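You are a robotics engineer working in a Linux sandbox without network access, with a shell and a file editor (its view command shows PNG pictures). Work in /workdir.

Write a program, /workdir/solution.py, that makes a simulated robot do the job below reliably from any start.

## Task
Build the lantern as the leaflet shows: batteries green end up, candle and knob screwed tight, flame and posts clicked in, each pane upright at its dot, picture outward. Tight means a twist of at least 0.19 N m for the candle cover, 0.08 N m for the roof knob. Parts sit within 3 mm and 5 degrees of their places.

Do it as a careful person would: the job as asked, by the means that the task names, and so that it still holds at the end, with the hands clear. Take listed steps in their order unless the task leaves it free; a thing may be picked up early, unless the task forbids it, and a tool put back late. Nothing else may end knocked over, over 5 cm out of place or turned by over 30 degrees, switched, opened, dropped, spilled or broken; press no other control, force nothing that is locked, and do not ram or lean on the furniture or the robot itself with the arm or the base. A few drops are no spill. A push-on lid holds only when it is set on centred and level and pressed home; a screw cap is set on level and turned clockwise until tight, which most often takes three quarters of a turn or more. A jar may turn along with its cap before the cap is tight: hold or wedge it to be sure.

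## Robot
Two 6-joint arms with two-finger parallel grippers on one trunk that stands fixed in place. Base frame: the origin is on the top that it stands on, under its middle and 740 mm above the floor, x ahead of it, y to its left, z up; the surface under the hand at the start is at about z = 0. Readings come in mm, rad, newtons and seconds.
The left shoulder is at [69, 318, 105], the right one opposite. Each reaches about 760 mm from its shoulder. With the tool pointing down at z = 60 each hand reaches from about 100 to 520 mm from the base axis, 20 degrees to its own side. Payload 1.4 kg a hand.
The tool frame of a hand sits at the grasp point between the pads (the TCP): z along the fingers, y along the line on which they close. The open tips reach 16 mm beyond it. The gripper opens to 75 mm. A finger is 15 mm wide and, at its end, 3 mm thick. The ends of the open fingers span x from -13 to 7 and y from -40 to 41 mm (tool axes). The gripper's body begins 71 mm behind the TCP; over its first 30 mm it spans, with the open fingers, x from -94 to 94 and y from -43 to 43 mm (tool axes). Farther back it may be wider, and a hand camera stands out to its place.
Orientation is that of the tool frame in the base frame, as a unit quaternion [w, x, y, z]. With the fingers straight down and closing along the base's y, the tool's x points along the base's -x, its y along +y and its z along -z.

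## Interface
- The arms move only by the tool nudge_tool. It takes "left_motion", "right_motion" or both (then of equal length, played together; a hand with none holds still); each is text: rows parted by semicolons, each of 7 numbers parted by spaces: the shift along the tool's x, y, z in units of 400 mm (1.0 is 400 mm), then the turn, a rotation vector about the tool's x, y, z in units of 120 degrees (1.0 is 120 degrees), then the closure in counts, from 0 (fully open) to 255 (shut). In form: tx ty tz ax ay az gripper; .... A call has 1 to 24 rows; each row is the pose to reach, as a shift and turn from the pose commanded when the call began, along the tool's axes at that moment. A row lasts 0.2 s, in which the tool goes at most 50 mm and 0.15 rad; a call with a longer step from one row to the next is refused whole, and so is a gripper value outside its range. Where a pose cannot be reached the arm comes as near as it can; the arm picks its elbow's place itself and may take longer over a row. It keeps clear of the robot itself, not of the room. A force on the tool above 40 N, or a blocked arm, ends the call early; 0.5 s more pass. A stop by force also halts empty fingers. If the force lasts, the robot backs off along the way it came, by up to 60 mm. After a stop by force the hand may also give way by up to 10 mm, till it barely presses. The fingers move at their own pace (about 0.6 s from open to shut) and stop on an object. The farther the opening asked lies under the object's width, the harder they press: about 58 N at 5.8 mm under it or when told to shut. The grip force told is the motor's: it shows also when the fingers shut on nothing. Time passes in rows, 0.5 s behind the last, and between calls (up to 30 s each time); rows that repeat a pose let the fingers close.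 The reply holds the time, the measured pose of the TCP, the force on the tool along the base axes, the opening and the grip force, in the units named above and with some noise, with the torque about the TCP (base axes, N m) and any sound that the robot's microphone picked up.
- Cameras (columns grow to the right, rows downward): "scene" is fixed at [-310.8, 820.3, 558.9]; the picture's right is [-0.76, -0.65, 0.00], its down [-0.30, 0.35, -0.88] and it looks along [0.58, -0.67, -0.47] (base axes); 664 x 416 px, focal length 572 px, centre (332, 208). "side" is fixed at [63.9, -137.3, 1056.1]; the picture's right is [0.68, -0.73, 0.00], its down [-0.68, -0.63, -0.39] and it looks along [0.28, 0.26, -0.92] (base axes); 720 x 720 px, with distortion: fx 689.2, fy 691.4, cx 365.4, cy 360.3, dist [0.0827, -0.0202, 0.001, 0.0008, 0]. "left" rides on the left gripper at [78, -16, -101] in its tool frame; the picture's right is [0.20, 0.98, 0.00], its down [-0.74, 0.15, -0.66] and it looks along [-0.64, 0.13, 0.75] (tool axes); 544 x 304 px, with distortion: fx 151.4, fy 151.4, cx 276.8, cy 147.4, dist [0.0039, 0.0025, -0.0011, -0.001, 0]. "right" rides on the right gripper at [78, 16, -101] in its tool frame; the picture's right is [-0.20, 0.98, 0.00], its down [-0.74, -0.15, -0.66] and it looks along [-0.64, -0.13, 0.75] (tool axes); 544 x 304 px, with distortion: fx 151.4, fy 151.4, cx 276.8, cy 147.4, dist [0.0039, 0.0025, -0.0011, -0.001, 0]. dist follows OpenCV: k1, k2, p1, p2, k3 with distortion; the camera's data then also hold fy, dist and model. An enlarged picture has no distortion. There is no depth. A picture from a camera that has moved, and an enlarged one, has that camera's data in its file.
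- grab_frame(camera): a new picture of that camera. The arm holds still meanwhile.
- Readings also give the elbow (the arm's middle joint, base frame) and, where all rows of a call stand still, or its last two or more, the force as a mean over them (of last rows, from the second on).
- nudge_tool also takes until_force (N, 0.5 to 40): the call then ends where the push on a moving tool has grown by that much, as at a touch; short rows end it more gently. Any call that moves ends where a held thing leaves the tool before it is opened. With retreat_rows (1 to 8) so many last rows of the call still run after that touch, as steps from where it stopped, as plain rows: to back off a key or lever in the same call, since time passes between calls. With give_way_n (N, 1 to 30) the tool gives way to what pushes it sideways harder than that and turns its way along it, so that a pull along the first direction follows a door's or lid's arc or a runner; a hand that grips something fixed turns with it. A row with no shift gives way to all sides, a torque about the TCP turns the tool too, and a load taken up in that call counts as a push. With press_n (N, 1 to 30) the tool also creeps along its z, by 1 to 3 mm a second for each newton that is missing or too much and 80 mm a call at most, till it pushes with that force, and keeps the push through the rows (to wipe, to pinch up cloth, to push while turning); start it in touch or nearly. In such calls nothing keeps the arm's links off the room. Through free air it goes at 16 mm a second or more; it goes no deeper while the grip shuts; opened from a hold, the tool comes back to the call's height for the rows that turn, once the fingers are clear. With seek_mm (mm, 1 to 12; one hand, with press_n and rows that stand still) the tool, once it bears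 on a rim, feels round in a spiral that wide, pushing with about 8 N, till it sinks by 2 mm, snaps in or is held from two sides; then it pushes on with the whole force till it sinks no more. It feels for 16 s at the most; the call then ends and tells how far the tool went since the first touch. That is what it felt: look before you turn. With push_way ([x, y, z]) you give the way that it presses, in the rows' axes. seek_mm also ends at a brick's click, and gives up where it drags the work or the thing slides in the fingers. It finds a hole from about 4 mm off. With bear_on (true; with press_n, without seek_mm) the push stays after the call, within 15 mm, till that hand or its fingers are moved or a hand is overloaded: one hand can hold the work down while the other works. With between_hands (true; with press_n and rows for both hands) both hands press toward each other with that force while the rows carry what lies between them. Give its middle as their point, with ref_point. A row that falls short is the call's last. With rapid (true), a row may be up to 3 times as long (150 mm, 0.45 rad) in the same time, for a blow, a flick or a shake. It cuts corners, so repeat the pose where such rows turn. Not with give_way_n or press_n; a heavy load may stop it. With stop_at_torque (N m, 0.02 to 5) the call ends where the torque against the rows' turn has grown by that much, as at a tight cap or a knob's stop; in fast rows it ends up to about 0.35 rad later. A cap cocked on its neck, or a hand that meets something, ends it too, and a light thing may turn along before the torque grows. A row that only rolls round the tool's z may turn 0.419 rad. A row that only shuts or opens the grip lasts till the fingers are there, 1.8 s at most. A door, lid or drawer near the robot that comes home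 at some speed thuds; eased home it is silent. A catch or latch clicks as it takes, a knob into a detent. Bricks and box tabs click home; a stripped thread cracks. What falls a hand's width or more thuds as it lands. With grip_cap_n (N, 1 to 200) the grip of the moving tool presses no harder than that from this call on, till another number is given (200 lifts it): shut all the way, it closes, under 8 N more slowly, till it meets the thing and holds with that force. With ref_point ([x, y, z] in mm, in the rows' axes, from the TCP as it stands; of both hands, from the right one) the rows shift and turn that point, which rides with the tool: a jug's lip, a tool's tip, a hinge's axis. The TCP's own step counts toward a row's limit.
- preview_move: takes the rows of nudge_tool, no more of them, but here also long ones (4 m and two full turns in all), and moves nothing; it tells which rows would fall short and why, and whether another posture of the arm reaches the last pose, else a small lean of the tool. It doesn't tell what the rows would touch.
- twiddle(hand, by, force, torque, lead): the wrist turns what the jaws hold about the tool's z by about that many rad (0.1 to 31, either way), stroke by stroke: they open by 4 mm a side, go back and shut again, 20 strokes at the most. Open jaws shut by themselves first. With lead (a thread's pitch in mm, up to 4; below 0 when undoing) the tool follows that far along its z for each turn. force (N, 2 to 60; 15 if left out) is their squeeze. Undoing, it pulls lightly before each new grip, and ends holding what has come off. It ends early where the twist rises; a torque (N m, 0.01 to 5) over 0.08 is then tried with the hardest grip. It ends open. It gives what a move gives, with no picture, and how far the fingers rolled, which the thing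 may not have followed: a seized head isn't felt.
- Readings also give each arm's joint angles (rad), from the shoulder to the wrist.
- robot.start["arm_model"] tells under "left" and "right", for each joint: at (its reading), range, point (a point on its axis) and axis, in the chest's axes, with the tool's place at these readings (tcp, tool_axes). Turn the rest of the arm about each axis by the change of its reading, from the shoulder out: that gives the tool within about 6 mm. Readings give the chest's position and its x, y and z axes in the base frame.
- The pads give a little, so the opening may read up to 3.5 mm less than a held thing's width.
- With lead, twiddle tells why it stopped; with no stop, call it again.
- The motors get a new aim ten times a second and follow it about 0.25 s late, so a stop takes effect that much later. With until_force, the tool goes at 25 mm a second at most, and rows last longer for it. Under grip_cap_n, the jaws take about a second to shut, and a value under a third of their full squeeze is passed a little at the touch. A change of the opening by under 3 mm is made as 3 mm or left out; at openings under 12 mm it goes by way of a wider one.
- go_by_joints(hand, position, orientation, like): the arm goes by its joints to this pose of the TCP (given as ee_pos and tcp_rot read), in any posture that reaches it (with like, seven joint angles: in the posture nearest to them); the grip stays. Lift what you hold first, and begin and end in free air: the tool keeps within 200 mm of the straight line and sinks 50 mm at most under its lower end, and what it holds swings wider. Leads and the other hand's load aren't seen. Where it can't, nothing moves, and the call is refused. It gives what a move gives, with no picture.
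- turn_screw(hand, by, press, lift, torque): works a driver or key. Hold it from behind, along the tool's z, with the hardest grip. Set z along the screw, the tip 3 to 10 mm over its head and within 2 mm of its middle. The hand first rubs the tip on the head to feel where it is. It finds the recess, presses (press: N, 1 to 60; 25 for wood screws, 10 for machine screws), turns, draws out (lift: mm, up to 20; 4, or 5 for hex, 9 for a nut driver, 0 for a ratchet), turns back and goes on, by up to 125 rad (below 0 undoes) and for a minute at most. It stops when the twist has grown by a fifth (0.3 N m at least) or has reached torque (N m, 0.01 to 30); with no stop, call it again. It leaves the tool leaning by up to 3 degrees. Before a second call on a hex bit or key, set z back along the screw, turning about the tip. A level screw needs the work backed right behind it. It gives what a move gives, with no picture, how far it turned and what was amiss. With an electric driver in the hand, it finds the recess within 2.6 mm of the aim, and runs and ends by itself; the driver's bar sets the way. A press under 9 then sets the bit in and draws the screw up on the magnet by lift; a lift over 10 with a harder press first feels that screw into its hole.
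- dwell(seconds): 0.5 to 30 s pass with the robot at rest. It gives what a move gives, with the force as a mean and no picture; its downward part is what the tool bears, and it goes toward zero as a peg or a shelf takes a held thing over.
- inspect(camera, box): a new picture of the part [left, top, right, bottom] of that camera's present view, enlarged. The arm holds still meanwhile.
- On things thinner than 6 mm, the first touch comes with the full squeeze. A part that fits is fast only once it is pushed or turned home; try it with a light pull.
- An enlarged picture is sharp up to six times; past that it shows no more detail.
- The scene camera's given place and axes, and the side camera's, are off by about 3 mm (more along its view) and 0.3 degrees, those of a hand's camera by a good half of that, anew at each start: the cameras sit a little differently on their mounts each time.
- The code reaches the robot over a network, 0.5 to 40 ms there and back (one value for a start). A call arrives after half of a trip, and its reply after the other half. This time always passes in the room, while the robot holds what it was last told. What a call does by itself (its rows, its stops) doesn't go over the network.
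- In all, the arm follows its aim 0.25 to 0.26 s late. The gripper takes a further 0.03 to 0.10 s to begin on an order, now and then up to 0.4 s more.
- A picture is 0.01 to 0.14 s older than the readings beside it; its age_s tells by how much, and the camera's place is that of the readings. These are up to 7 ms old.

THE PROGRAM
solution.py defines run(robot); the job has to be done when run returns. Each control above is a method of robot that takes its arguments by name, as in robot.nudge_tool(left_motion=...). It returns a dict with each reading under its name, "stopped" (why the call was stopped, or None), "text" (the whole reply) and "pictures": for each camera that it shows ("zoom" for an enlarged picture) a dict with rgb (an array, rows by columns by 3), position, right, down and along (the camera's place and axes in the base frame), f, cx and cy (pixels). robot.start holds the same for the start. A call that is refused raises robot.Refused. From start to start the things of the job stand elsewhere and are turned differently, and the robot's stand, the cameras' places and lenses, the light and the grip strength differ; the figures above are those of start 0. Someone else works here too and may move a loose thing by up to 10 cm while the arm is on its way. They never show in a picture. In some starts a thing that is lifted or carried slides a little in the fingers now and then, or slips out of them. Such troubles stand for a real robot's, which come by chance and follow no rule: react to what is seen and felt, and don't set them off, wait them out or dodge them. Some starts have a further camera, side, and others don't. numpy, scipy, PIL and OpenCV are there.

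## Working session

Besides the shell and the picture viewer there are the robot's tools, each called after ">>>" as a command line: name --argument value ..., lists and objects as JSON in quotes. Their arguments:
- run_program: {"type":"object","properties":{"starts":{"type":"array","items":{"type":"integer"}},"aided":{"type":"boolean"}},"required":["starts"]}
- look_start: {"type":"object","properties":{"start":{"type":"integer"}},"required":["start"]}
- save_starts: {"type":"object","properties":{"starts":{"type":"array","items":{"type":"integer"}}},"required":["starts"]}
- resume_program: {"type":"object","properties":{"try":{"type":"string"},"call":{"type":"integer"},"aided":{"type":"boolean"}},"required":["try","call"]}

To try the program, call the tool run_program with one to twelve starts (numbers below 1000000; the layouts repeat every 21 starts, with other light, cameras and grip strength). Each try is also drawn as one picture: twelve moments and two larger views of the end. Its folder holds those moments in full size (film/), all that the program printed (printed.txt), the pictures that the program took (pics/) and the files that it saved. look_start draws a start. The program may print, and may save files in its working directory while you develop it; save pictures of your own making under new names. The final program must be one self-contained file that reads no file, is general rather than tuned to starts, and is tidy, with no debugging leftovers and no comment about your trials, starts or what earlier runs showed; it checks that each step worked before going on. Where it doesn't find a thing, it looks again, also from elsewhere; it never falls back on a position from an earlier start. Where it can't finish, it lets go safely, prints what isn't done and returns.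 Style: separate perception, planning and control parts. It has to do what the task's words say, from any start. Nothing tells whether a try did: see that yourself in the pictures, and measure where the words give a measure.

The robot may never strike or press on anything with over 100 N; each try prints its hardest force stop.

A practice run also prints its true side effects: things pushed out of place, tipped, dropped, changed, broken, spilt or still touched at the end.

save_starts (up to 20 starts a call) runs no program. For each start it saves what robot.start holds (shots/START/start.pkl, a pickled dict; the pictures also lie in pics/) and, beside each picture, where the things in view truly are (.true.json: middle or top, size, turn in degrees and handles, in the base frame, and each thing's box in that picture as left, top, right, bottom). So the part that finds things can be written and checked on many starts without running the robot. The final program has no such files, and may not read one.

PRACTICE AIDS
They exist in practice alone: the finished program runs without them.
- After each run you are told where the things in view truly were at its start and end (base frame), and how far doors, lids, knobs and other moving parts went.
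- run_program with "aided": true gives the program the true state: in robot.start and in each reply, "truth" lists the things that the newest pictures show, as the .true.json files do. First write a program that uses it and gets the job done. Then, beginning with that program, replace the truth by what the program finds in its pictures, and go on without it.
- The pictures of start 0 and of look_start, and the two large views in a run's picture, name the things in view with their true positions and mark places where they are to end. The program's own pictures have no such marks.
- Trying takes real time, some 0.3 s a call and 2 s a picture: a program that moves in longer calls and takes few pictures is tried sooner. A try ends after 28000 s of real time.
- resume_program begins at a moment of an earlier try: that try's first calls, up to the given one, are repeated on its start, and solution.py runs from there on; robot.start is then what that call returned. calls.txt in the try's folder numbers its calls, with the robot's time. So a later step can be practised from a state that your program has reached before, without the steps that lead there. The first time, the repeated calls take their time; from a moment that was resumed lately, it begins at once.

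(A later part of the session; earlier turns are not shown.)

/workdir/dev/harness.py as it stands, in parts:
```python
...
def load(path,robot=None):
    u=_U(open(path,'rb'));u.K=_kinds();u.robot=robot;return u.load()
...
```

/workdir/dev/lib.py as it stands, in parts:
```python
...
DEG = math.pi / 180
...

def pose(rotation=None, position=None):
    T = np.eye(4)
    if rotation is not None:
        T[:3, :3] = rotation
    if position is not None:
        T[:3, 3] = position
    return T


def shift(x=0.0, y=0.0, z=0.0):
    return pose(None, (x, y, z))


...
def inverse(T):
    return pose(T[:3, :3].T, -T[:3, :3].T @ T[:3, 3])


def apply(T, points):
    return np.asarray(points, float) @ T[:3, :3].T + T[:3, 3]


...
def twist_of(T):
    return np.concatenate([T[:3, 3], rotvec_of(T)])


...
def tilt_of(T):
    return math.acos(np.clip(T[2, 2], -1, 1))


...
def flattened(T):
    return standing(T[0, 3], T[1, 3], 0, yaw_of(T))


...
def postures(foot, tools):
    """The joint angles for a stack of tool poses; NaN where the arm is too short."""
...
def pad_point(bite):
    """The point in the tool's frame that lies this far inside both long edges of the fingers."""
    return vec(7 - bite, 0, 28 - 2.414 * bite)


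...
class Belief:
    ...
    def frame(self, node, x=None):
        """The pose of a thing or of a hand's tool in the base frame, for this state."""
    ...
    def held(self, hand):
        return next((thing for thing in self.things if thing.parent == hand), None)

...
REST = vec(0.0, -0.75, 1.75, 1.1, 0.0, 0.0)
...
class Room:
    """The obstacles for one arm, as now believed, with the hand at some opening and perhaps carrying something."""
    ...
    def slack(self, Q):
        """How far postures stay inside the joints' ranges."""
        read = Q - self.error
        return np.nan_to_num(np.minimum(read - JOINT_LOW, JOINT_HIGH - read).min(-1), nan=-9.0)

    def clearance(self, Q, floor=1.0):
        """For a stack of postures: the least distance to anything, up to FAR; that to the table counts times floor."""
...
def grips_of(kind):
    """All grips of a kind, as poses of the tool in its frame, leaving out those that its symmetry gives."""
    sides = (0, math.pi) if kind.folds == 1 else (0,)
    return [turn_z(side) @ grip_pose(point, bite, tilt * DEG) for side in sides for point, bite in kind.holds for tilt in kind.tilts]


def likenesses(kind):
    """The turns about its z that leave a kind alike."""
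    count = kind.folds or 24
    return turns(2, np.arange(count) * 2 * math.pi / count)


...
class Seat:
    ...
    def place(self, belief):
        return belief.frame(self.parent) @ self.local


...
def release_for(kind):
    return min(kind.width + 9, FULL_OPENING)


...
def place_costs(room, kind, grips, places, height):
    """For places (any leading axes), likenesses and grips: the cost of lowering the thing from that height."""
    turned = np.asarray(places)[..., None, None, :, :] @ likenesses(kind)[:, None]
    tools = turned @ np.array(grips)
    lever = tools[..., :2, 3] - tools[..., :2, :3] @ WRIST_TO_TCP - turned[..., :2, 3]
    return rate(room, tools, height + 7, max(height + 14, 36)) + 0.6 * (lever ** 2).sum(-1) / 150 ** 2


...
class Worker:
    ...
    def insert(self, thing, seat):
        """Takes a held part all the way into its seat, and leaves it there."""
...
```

View /workdir/runs/034_start131/film.png

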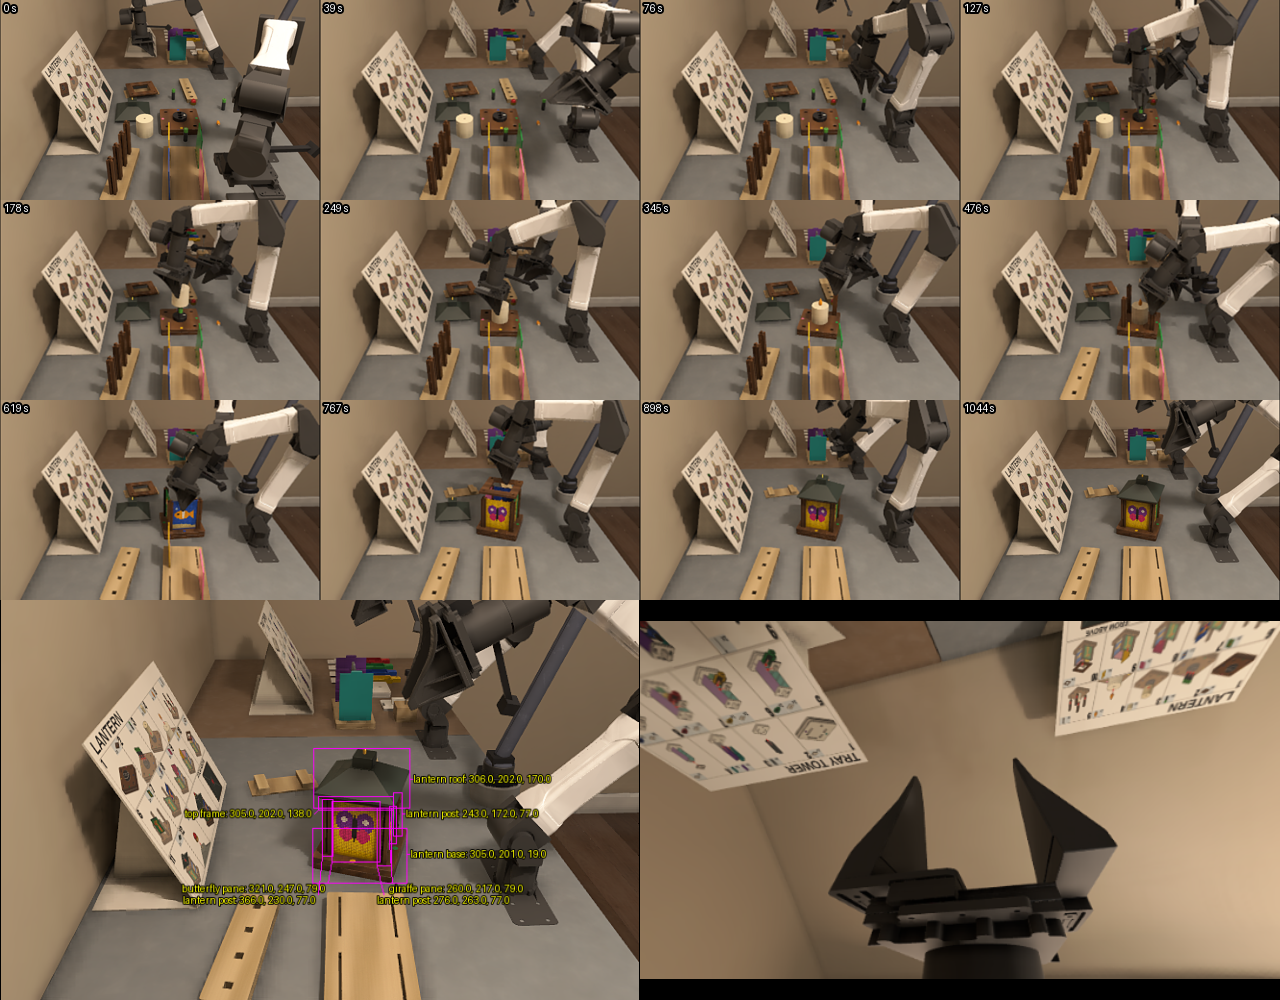

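```bash
cd /workdir; grep -E 'knob|sight bar' runs/034_start131/log.txt | sed 's/  */ /g' | cut -c1-120 | grep -v hunch | head -50; grep found runs/034_start131/log.txt | cut -c1-900; echo; grep -E 'knob' runs/034_start133/log.txt | sed 's/  */ /g' | cut -c1-120 | head -40;  grep -E 'sight bar' runs/034_start133/log.txt | tail -5
```

```text
 sight knob 0.8 41 [234.65 40.68 4.87]
 sight bar 0.64 22 [243.1 -58.43 -0. ]
 sight bar 0.74 52 [251.82 -51.17 -0.02]
 sight bar 0.6 37 [361.44 439.1 0. ]
 sight bar 0.49 32 [362.7 435.45 0. ]
 sight bar 0.62 51 [241.56 -51.28 -0.02]
 sight bar 0.76 50 [239.44 -55.05 -0.04]
 sight bar 0.59 54 [ 205.19 -387.02 0.01]
 sight bar 0.39 25 [ 205.08 -387.01 0.01]
 sight bar 0.85 34 [237.92 -55.85 -0.04]
 sight bar 0.72 54 [237.11 -53.99 -0.03]
 sight knob 1.0 21 [229.97 40.22 0.87]
 sight bar 0.45 45 [353.47 442.32 0. ]
 sight bar 0.48 54 [ 205.43 -384.11 0.01]
 sight bar 0.85 24 [ 97.48 -493.57 -0. ]
 sight bar 0.71 39 [241.97 -55.07 -0.04]
 found [('candle cover', [431.0, 238.0, -0.0], np.float64(3.5)), ('top frame', [450.0, -72.0, 18.0], np.float64(3.4)), (
 plan knob [('pick', 3.5)] ['left' '29']
 v0929_394 left f625 knob:0.27 n [45] chi 0.8
 TROUBLE knob Lost('lost sight of the knob')
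 sight bar 0.65 49 [241.29 -56.49 -0.02]
 sight knob 0.87 27 [232.97 40.19 3.24]
 sight bar 0.69 52 [241.35 -56.61 -0.01]
 sight bar 0.69 52 [241.37 -56.63 -0.03]
 sight bar 0.14 25 [ 102.8 -497.29 -0. ]
 sight bar 0.3 14 [241.33 -56.6 -0.03]
 sight knob 0.83 18 [234.17 39.21 1.63]
 plan knob [('pick', 3.5)] ['left' '29']
 v0988_395 left f639 knob:0.29 n [45] chi 3.4
 TROUBLE knob Lost('lost sight of the knob')
 sight bar 0.6 50 [241.33 -56.71 -0.02]
 sight knob 0.88 27 [231.58 40.68 4.41]
 sight bar 0.78 48 [241.33 -56.8 -0.02]
 sight bar 0.44 38 [ 102.79 -497.34 -0. ]
 sight bar 0.67 52 [241.36 -56.85 -0. ]
 sight bar 0.6 27 [241.36 -56.84 -0.01]
 sight knob 0.77 21 [234.23 39.23 1.21]
 plan knob [('pick', 3.5)] ['left' '29']
 v1047_396 left f639 knob:0.29 n [45] chi 2.9
 TROUBLE knob Lost('lost sight of the knob')
 sight bar 0.56 49 [241.33 -56.77 -0. ]
 sight knob 0.9 27 [231.77 40.67 4.4 ]
 sight bar 0.78 49 [241.35 -56.85 -0. ]
 sight bar 0.41 40 [ 102.78 -497.35 -0. ]
 sight bar 0.68 52 [241.36 -56.88 0.01]
 sight bar 0.39 14 [241.35 -56.86 0.01]
 sight bar 0.68 26 [241.36 -56.91 0. ]
 sight knob 0.84 19 [234.26 39.19 1.35]
 plan knob [('pick', 3.5)] ['left' '29']
 v1106_397 left f639 knob:0.22 n [45] chi 3.6
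     found [('candle cover', [431.0, 238.0, -0.0], np.float64(3.5)), ('top frame', [450.0, -72.0, 18.0], np.float64(3.4)), ('base', [305.0, 183.0, -0.0], np.float64(3.2)), ('post rack', [494.0, 440.0, -0.0], np.float64(2.8)), ('flame', [167.0, 208.0, 6.0], np.float64(2.5)), ('roof', [480.0, 102.0, 0.0], np.float64(2.4)), ('bar', [242.0, -55.0, -0.0], np.float64(2.0)), ('battery', [313.0, -6.0, -0.0], np.float64(2.0)), ('pane rack', [319.0, 449.0, 0.0], np.float64(1.8)), ('battery', [296.0, 284.0, -0.0], np.float64(1.5)), ('battery', [121.0, 88.0, -0.0], np.float64(0.9)), ('knob', [234.0, 40.0, 17.0], np.float64(0.7)), ('bar', [104.0, -496.0, -0.0], np.float64(0.3))]

 hunch knob 0.41 [371. 99. 6.]
 hunch knob 0.36 [380. 414. 6.]
 hunch knob 0.34 [377. 408. 6.]
 hunch knob 0.32 [374. 375. 6.]
 hunch knob 0.44 [356. 90. 6.]
 hunch knob 0.5 [386. 435. 6.]
 hunch knob 0.37 [380. 402. 6.]
 hunch knob 0.36 [383. 420. 6.]
 hunch knob 0.33 [380. 336. 6.]
 hunch knob 0.4 [359. 78. 6.]
 hunch knob 0.32 [398. 426. 6.]
 hunch knob 0.44 [350. 93. 6.]
 hunch knob 0.45 [350. 93. 6.]
 hunch knob 0.33 [395. 405. 6.]
 hunch knob 0.42 [359. 81. 6.]
 hunch knob 0.33 [398. 429. 6.]
 hunch knob 0.32 [359. 87. 6.]
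 hunch knob 0.32 [359. 87. 6.]
 hunch knob 0.31 [398. 429. 6.]
 hunch knob 0.53 [401. 366. 6.]
 hunch knob 0.49 [407. 399. 6.]
 hunch knob 0.35 [398. 381. 6.]
 hunch knob 0.34 [398. 408. 6.]
 hunch knob 0.36 [362. 78. 6.]
 hunch knob 0.37 [362. 78. 6.]
     sight bar 0.89 54 [279.79 -18.24   0.16]
     sight bar 0.58 54 [279.76 -18.29   0.17]
     sight bar 0.65 54 [ 343.05 -659.43    0.01]
     sight bar 1.0 46 [279.77 -18.29   0.19]
     sight bar 0.87 54 [279.83 -18.23   0.21]
```

View /workdir/runs/034_start131/dbg/0929_394.jpg

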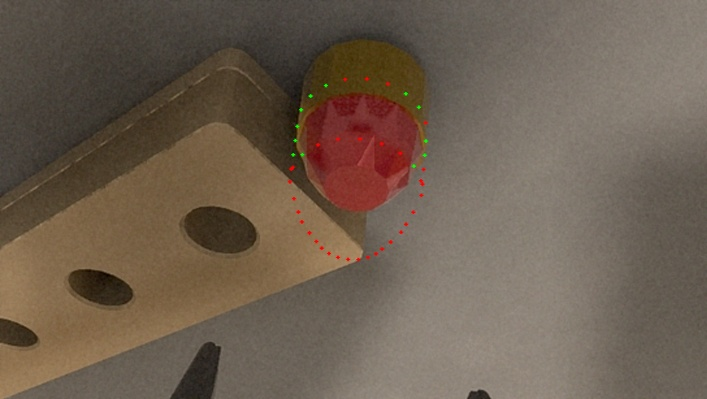

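View /workdir/runs/034_start133/film.png

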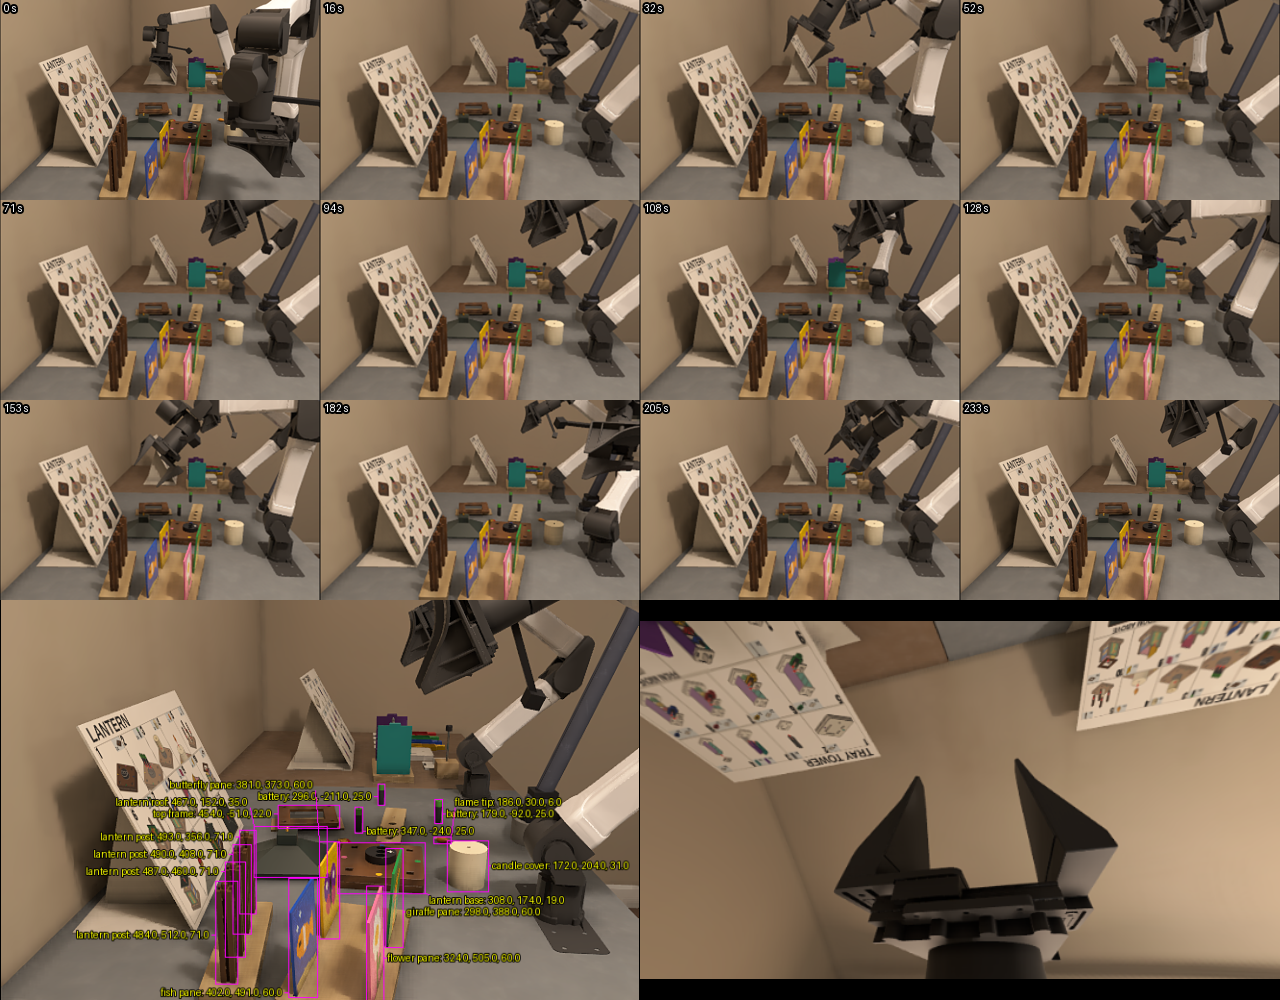

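```bash
cd /workdir; ls runs/034_start133/pics | wc -l; ls runs/034_start133/pics | head -8; grep -h "found" runs/*_start112/log.txt | sed 's/np.float64//g' | cut -c1-900; for r in runs/034_*; do grep -h found $r/log.txt | grep -o "('\(knob\|bar\)', [^)]*)" | sed 's/np.float64//g' | tr '\n' ' '; echo $r; done; cat runs/034_start133/calls.txt | tail -30 | cut -c1-150
```

```text
648
000_left.json
000_left.png
000_right.json
000_right.png
000_scene.json
000_scene.png
000_side.json
000_side.png
('bar', [258.0, -34.0, -0.0], (3.0) ('knob', [161.0, -139.0, 0.0], (1.1) ('bar', [459.0, -390.0, 0.0], (0.4) runs/034_start129
('bar', [265.0, -281.0, 0.0], (2.9) ('knob', [200.0, -426.0, 0.0], (1.9) ('bar', [486.0, 487.0, 0.0], (0.3) runs/034_start130
('bar', [242.0, -55.0, -0.0], (2.0) ('knob', [234.0, 40.0, 17.0], (0.7) ('bar', [104.0, -496.0, -0.0], (0.3) runs/034_start131
('bar', [265.0, -83.0, -0.0], (2.2) ('knob', [222.0, -58.0, 0.0], (1.7) ('bar', [235.0, -433.0, -0.0], (0.6) runs/034_start132
runs/034_start133
('bar', [210.0, -238.0, 0.0], (3.4) ('knob', [239.0, -404.0, 0.0], (2.4) runs/034_start136
('bar', [255.0, -88.0, -0.0], (2.6) ('knob', [186.0, -120.0, 0.0], (1.1) ('bar', [195.0, -434.0, -0.0], (1.0) runs/034_start137
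('bar', [265.0, -92.0, 0.0], (2.1) ('knob', [217.0, -107.0, 0.0], (1.6) ('bar', [312.0, -434.0, 0.0], (0.5) runs/034_start138
('bar', [212.0, -36.0, 0.0], (3.0) ('knob', [152.0, -37.0, 0.0], (1.5) ('bar', [241.0, -493.0, 0.0], (0.4) runs/034_start139
('bar', [215.0, -41.0, -0.0], (2.7) ('knob', [284.0, -132.0, 0.0], (1.8) ('bar', [229.0, -384.0, 0.0], (0.4) runs/034_start140
('knob', [287.0, -270.0, 0.0], (2.1) ('bar', [266.0, -95.0, 0.0], (0.9) runs/034_start148
('bar', [265.0, -384.0, 0.0], (2.8) ('knob', [181.0, -480.0, 0.0], (2.2) ('bar', [329.0, 431.0, -0.0], (0.5) runs/034_start155
356 209.5 s inspect
357 209.5 s inspect
358 209.6 s inspect
359 209.6 s inspect
360 209.7 s inspect
361 209.7 s inspect
362 214.7 s nudge_tool
363 218.7 s nudge_tool
364 218.7 s inspect
365 218.8 s inspect
366 218.8 s inspect
367 218.9 s inspect
368 218.9 s inspect
369 219.0 s inspect
370 219.0 s inspect
371 219.1 s inspect
372 219.1 s inspect
373 224.4 s nudge_tool
374 227.6 s nudge_tool
375 227.6 s inspect
376 227.7 s inspect
377 227.7 s inspect
378 227.8 s inspect
379 227.8 s inspect
380 227.9 s inspect
381 227.9 s inspect
382 228.0 s inspect
383 228.0 s inspect
384 231.9 s nudge_tool
385 232.7 s nudge_tool
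```

```bash
cd /workdir; ls runs/034_start133/pics | grep png | sed -n '1,12p;95,130p' | tr '\n' ' '; python3 - <<'E'
import cv2,numpy as np
im=cv2.imread('/workdir/runs/034_start133/pics/000_side.png');print(im.shape)
cv2.imwrite('/workdir/view/a.png',cv2.resize(im[60:520,60:660],None,fx=2,fy=2,interpolation=cv2.INTER_CUBIC))
E
```

```text
000_left.png 000_right.png 000_scene.png 000_side.png 008_zoom.png 009_zoom.png 010_zoom.png 011_zoom.png 012_zoom.png 013_zoom.png 014_zoom.png 015_zoom.png 116_zoom.png 117_zoom.png 118_zoom.png 119_zoom.png 120_zoom.png 121_zoom.png 124_zoom.png 125_zoom.png 126_zoom.png 127_zoom.png 128_zoom.png 129_zoom.png 130_zoom.png 131_zoom.png 135_zoom.png 136_zoom.png 137_zoom.png 138_zoom.png 139_zoom.png 140_zoom.png 141_zoom.png 142_zoom.png 143_zoom.png 145_zoom.png 146_zoom.png 147_zoom.png 148_zoom.png 149_zoom.png 150_zoom.png 151_zoom.png 152_zoom.png 153_zoom.png 157_zoom.png 158_zoom.png 159_zoom.png 160_zoom.png (720, 720, 3)
```

View /workdir/view/a.png

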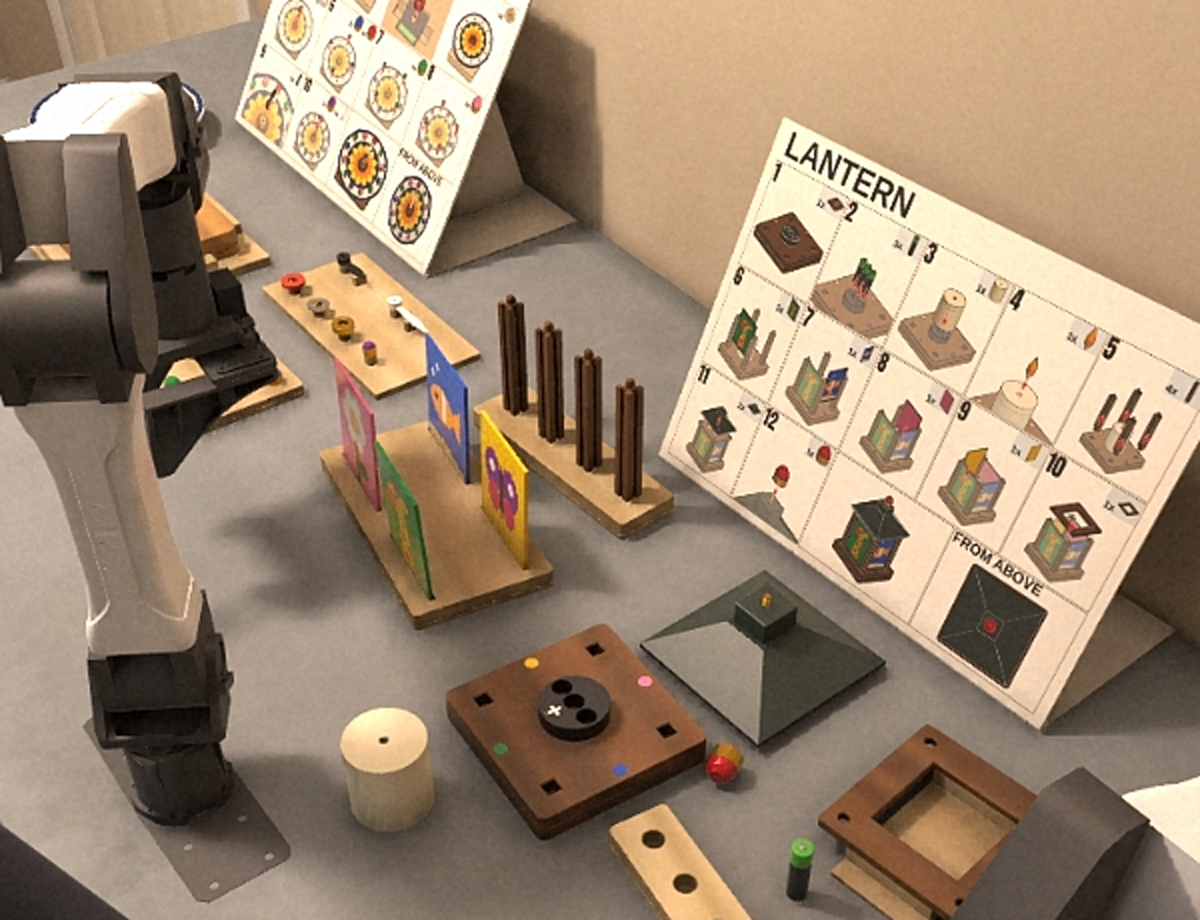

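```bash
cd /workdir; python3 - <<'E'
import cv2,numpy as np,json,glob
P=np.array([362,88,11.]);out=[]
for f in sorted(glob.glob('runs/034_start133/pics/*_zoom.png')):
    j=json.load(open(f[:-3]+'json'))
    d=P-np.array(j['position']);x,y,z=[d@np.array(j[k]) for k in('right','down','along')]
    im=None
    if z>0:
        u,v=j['cx']+j['f']*x/z,j['cy']+j['f']*y/z;r=j['f']*45/z
        im=cv2.imread(f);h,w=im.shape[:2]
        if r*.6<u<w-r*.6 and r*.6<v<h-r*.6:
            s=130/r;M=np.array([[s,0,130-s*u],[0,s,130-s*v]]);c=cv2.warpAffine(im,M,(260,260),flags=cv2.INTER_CUBIC)
            cv2.putText(c,f[-12:-9]+' '+str(np.round(j['position']).astype(int).tolist()),(3,14),0,.42,(255,255,255));out.append((r,c))
out=[c for r,c in sorted(out,key=lambda p:-p[0])[:12]];print(len(out))
cv2.imwrite('view/a.png',np.vstack([np.hstack(out[i:i+4]) for i in range(0,len(out)//4*4,4)]))
E
```

```text
12
```

View /workdir/view/a.png

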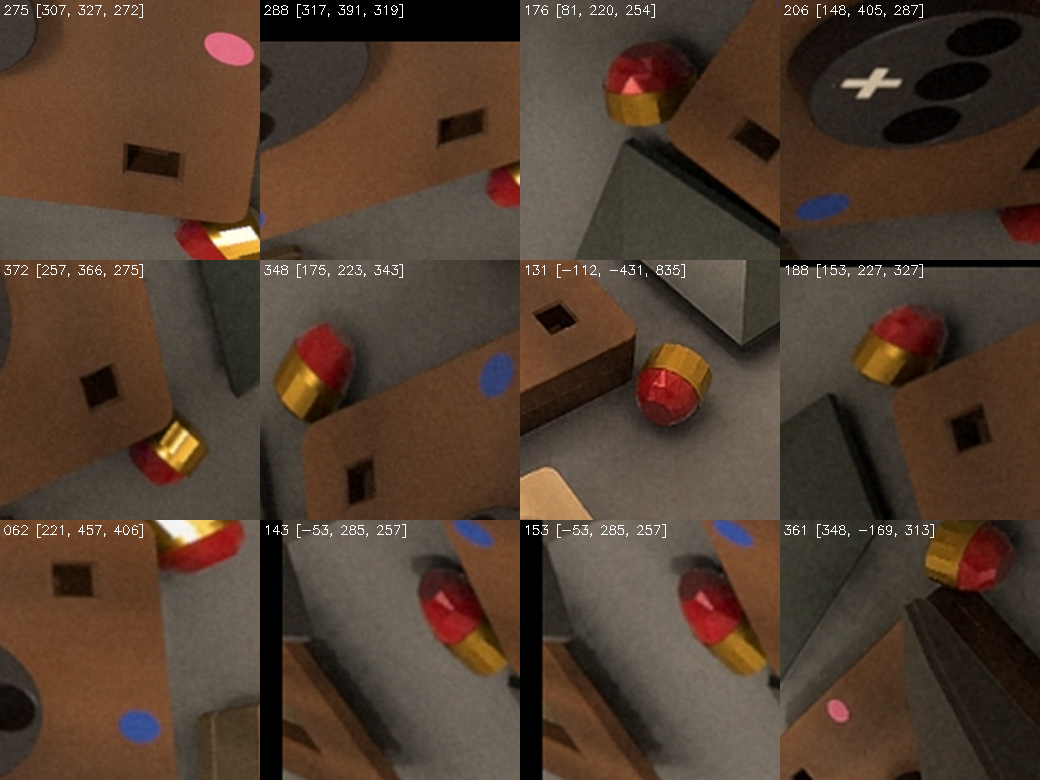

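```bash
cd /tmp/w; cat > d155.py <<'E'
import sys,time;sys.path.insert(0,'/workdir/dev')
from lib import *
import lib,harness as H
np.set_printoptions(precision=2,suppress=True,linewidth=200)
b,seat=H.load('/workdir/runs/034_start155/cp/754.pkl')
th=b.held('left');print(th.kind.name,inverse(th.local),twist_of(b.frame(th)@inverse(flattened(b.frame(th)))))
G=inverse(th.local);print('tilt',180-tilt_of(G)/DEG,'pad',apply(G,pad_point(11)))
room=Room(b,'left',release_for(th.kind),ignore=[th],other=REST)
tools=seat.place(b)@likenesses(th.kind)@G
for z in (0,20,55,112,124):
    Q=postures(room.foot,shift(0,0,z)@tools);print(z,Q,room.slack(Q),room.clearance(np.nan_to_num(Q)))
for g in grips_of(th.kind):
    c=place_costs(room,th.kind,[g],seat.place(b),110)
    if np.isfinite(c).any(): print(round(180-tilt_of(g)/DEG),apply(g,pad_point(11)),c)
E
OMP_NUM_THREADS=1 python3 d155.py; cd /workdir; awk '/plan roof/{p=1} p' runs/034_start140/log.txt | sed 's/  */ /g; s/nudge_tool //' | cut -c1-130 | head -75
```

```text
fish pane [[-0.87 -0.    0.49  0.06]
 [-0.01  1.   -0.02 -0.04]
 [-0.49 -0.02 -0.87 84.22]
 [ 0.    0.    0.    1.  ]] [ 0.33  1.27 69.12 -0.07  0.04 -0.  ]
tilt 29.24543045691121 pad [ 4.25 -0.01 84.91]
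0 [[-1.23  0.49  1.31  0.88  0.23  0.35]] [0.67] [9.48]
20 [[-1.23  0.5   1.22  0.96  0.23  0.35]] [0.59] [18.62]
55 [[-1.23  0.53  1.03  1.12  0.23  0.35]] [0.43] [25.64]
112 [[-1.22  0.72  0.45  1.5   0.23  0.35]] [0.04] [45.]
124 [[-1.22   nan   nan   nan  0.23  0.35]] [-9.] [45.]
28 [-6.  0. 78.] [[38.9]]
34 [-6.  0. 88.] [[28.7]]
28 [ 6.  0. 68.] [[3.95]]
34 [ 6.  0. 78.] [[0.85]]
41 [ 6.  0. 78.] [[31.33]]
34 [ 6.  0. 88.] [[0.38]]
41 [ 6.  0. 88.] [[1.98]]
 plan roof [('pick', 0.7)] ['right' '42']
 c818 t715.2 left rows8 pos [253.0, 294.7, 310.9] F [-0.8, 1.0, -2.8] M [-0.03, 0.02, -0.06] w 12.2 0.0 
 c819 t717.5 right rows9 pos [419.1, 151.9, 103.4] F [-1.5, -1.3, -0.2] M [-0.05, 0.04, -0.06] w 51.2 0.1 
 v0820_349 right f256 roof:0.92 n [76] chi 4.2
 c821 t718.3 right rows1 pos [418.6, 153.0, 91.1] F [7.3, 7.9, 2.4] M [-0.09, 0.07, -0.02] w 51.2 0.1 
 v0822_350 right f243 roof:0.96 n [79] chi 1.6
 c823 t719.2 right rows2 pos [415.5, 152.8, 68.7] F [3.7, 3.5, 0.6] M [-0.01, 0.06, 0.05] w 51.2 0.0 
 v0824_351 right f236 roof:0.69 n [88] chi 0.7
 c825 t720.4 right rows3 pos [416.4, 154.3, 63.9] F [2.4, 1.6, 0.2] M [-0.02, -0.02, 0.06] w 51.2 0.1 
 v0826_352 right f228 roof:0.65 n [88] chi 0.6
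 c827 t721.9 right rows1 pos [416.0, 153.6, 65.8] F [1.9, 1.8, 0.5] M [-0.15, 0.08, 0.03] w 33.7 53.6 
 c828 t723.4 right rows5 pos [415.2, 149.4, 97.1] F [-1.3, -1.0, -2.2] M [0.02, -0.02, -0.02] w 33.7 54.0 
 v0829_353 right f229 roof:0.83 n [77] chi 0.5
 c830 t726.4 right rows12 pos [223.7, 165.4, 216.3] F [2.9, 9.1, 3.7] M [-0.09, 0.04, 0.12] w 33.7 53.6 
 v0831_354 right f231 roof:0.73 n [77, 5, 0] chi 0.8
 c832 t730.9 left rows18 pos [68.9, 189.7, 211.0] F [1.5, 1.3, 1.3] M [0.09, -0.02, -0.09] w 12.2 0.0 
 v0833_355 left f259 roof:0.53 top frame:0.31 n [42, 51, 0] chi 4.6
 v0834_356 scene f3396 roof:0.92 top frame:0.78 n [12, 18, 0] chi 0.9
 v0835_357 side f4822 roof:1.00 top frame:0.53 n [23, 15, 0] chi 4.0
 c836 t732.0 right rows1 pos [223.8, 163.1, 210.2] F [2.8, 7.0, 3.0] M [-0.1, 0.02, 0.05] w 33.7 54.1 
 v0837_358 right f233 roof:0.79 n [77, 6, 0] chi 0.3
 v0838_359 left f266 roof:0.23 top frame:0.31 n [56, 35, 0] chi 4.8
 aim [2.21 2.58]
 c839 t733.0 right rows1 pos [224.7, 163.2, 209.5] F [0.4, 2.3, 0.7] M [-0.06, 0.01, 0.05] w 33.7 53.8 
 v0840_360 right f232 roof:0.74 n [77, 5, 0] chi 0.2
 jolted roof 0.43333333333333335 0.8928571428571429
 v0841_361 left f268 roof:0.89 top frame:0.11 n [60, 35, 0] chi 2.6
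 aim [5.81 2.1 ]
 c842 t734.7 right rows5 pos [226.2, 168.1, 214.6] F [-0.6, -2.9, -3.5] M [0.0, 0.01, 0.04] w 33.7 54.1 
 v0843_362 right f224 roof:0.73 n [77, 1, 0] chi 3.7
 v0844_363 left f261 roof:0.88 top frame:0.18 n [49, 51, 0] chi 1.0
 aim [1.6 8.64]
 c845 t736.2 right rows4 pos [227.2, 169.2, 208.4] F [1.1, 3.1, 0.4] M [0.0, 0.04, -0.02] w 33.7 54.1 
 jolted roof 0.6363636363636364 0.8051948051948052
 v0846_364 right f224 roof:0.81 n [77, 3, 0] chi 1.5
 v0847_365 left f268 roof:0.75 top frame:0.04 n [60, 24, 0] chi 8.5
 aim [4.54 2.3 ]
 c848 t738.7 right rows9 pos [225.3, 164.2, 204.9] F [0.8, 2.6, 1.7] M [-0.01, -0.04, -0.04] w 33.7 54.1 
 v0849_366 right f237 roof:0.86 n [77, 7, 0] chi 0.5
 v0850_367 left f276 roof:0.74 top frame:0.29 n [62, 14, 0] chi 3.5
 down 0 [ 1.11 -1.2 ]
 c851 t740.4 right rows5 pos [223.2, 162.6, 200.1] F [-0.3, 1.7, 1.6] M [-0.08, -0.09, -0.01] w 33.7 53.7 
 v0852_368 right f241 roof:0.78 n [77, 2, 0] chi 0.2
 v0853_369 left f286 roof:0.81 top frame:1.00 n [63, 13, 0] chi 10.3
 down 4 [ 6.04 -3.94]
 c854 t741.5 right rows2 pos [221.8, 164.9, 209.4] F [-1.5, -7.1, -5.9] M [0.04, 0.01, 0.07] w 33.7 54.4 
 v0855_370 right f227 roof:0.81 n [77, 4, 0] chi 0.7
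 v0856_371 left f255 roof:0.73 top frame:0.28 n [64, 46, 0] chi 4.5
 aim [1.46 5.56]
 c857 t742.5 right rows2 pos [222.1, 165.7, 206.5] F [0.5, -2.1, -3.1] M [0.01, 0.03, 0.03] w 33.7 53.8 
 v0858_372 right f231 roof:0.82 n [77, 6, 0] chi 0.4
 v0859_373 left f262 roof:0.78 top frame:0.41 n [64, 32, 0] chi 1.0
 aim [1.38 2.42]
 c860 t744.4 right rows6 pos [222.1, 165.7, 204.2] F [0.0, 2.1, 1.1] M [0.01, 0.06, 0.04] w 33.7 54.0 
 v0861_374 right f234 roof:0.88 n [77, 7, 0] chi 1.2
 v0862_375 left f264 roof:0.84 top frame:0.65 n [63, 20, 0] chi 1.4
 down 0 [2.37 0.13]
 c863 t745.3 right rows1 pos [221.8, 166.5, 208.2] F [0.6, -3.3, -4.5] M [0.01, 0.0, 0.03] w 33.7 54.0 
 v0864_376 right f229 roof:0.86 n [77, 5, 0] chi 0.2
 v0865_377 left f254 roof:0.75 top frame:0.51 n [64, 35, 0] chi 0.5
 aim [1.7 4.32]
 c866 t746.4 right rows2 pos [222.5, 167.5, 209.0] F [0.5, -1.4, -2.1] M [-0.02, 0.0, 0.03] w 33.7 53.8 
 v0867_378 right f226 roof:0.90 n [77, 4, 0] chi 0.0
 v0868_379 left f252 roof:0.81 top frame:0.49 n [64, 35, 0] chi 0.3
 aim [0.16 5.16]
 c869 t748.6 right rows8 pos [223.3, 171.0, 206.9] F [1.7, 1.4, 2.6] M [0.0, 0.08, 0.04] w 33.7 53.9 
 v0870_380 right f234 roof:0.86 n [77, 4, 0] chi 0.0
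 v0871_381 left f254 roof:0.80 top frame:0.45 n [61, 31, 0] chi 0.6
 down 0 [4.6 3.23]
 c872 t749.5 right rows1 pos [222.4, 167.3, 208.2] F [-1.3, -2.7, -3.9] M [0.01, -0.03, 0.0] w 33.7 54.4 
 v0873_382 right f227 roof:0.79 n [77, 5, 0] chi 0.1
 v0874_383 left f252 roof:0.78 top frame:0.54 n [64, 35, 0] chi 1.8
 aim [0.84 4.37]
 c875 t751.6 right rows7 pos [223.6, 170.0, 206.8] F [1.1, 2.4, 2.0] M [0.03, 0.06, 0.03] w 33.7 54.4 
 v0876_384 right f235 roof:0.82 n [77, 4, 0] chi 0.1
```

View /workdir/runs/034_start155/dbg/0754_318.jpg

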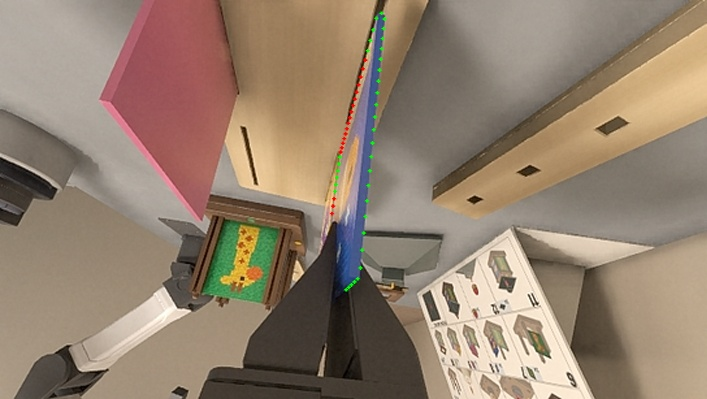

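```bash
cd /workdir; python3 - <<'E'
import cv2,numpy as np,glob
d='runs/034_start140/dbg/'
N=['0826_352','0831_354','0833_355','0841_361','0853_369','0871_381']
ims=[cv2.resize(cv2.imread(d+n+'.jpg'),(707,399)) for n in N]
cv2.imwrite('view/a.png',np.vstack([np.hstack(ims[i:i+2]) for i in(0,2,4)]))
E
awk '/plan top frame/{p=1} /plan roof/{p=0} p' runs/034_start140/log.txt | sed 's/  */ /g; s/nudge_tool //' | grep -v '^ c' | cut -c1-150
```

```text
 plan top frame [('pick', 0.2)] ['right' '32']
 v0779_328 right f304 top frame:0.97 n [115] chi 1.1
 v0781_329 right f316 top frame:0.96 n [112] chi 0.3
 v0783_330 right f337 top frame:0.93 n [107] chi 0.3
 v0785_331 right f350 top frame:0.95 n [105] chi 0.8
 v0788_332 right f353 top frame:0.92 n [96] chi 0.8
 v0790_333 right f234 top frame:0.88 post:0.65 post:0.75 post:0.87 n [121, 0, 20, 32, 0, 30] chi 0.4
 jolted post 0.5294117647058824 0.7941176470588235
 v0792_334 left f471 top frame:0.94 post:0.78 post:0.87 post:0.85 post:0.79 n [127, 0, 37, 30, 14, 34] chi 19.9
 jolted post 0.17647058823529413 0.7777777777777778
 v0794_335 right f234 top frame:0.93 post:0.80 post:0.78 post:0.82 n [121, 0, 11, 17, 0, 12] chi 1.4
 jolted post 0.36363636363636365 0.7666666666666667
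 v0795_336 left f508 top frame:0.96 post:0.83 post:0.60 post:1.00 post:0.77 n [127, 0, 32, 10, 10, 33] chi 8.0
 aim [3.1 6.31]
 jolted post 0.1111111111111111 0.6666666666666666
 v0797_337 right f247 top frame:0.93 post:0.67 post:0.61 post:0.89 n [121, 1, 9, 16, 0, 9] chi 1.3
 v0798_338 left f514 top frame:0.97 post:0.52 post:0.40 post:1.00 post:0.35 n [127, 0, 25, 10, 10, 17] chi 2.1
 aim [4.75 3.04]
 v0800_339 right f225 top frame:0.90 post:0.67 post:0.56 post:0.60 n [121, 0, 9, 16, 0, 10] chi 1.0
 jolted post 0.21428571428571427 0.6923076923076923
 v0801_340 left f507 top frame:0.96 post:0.88 post:0.67 post:0.90 post:0.69 n [127, 0, 16, 9, 11, 14] chi 1.5
 aim [2.53 2.47]
 v0803_341 right f242 top frame:0.93 post:0.40 post:0.27 post:0.70 n [121, 1, 10, 16, 1, 10] chi 1.2
 v0804_342 left f514 top frame:0.97 post:0.79 post:0.56 post:1.00 post:0.67 n [127, 0, 19, 9, 9, 18] chi 1.1
 aim [1.93 3.62]
 v0806_343 right f239 top frame:0.90 post:0.89 n [121, 2, 2, 9, 0, 0] chi 2.8
 v0807_344 left f496 top frame:0.93 post:1.00 post:0.91 n [127, 0, 9, 0, 11, 5] chi 1.9
 down 0 [ 0.67 -6.7 ]
 v0811_345 right f239 top frame:0.86 post:0.89 n [121, 2, 2, 9, 0, 0] chi 0.1
 v0812_346 left f496 top frame:0.91 post:1.00 post:1.00 n [127, 0, 9, 0, 11, 5] chi 1.6
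 push 3 [0.45 0.83] False
 v0816_347 right f280 top frame:0.91 n [115, 0, 0, 2, 0, 0] chi 0.4
 v0817_348 left f496 top frame:0.96 post:1.00 post:0.73 n [135, 0, 9, 0, 11, 5] chi 2.5
 DONE top frame [0.54 0.42]
=== t713 c817 real1094 cpu64 top frame
```

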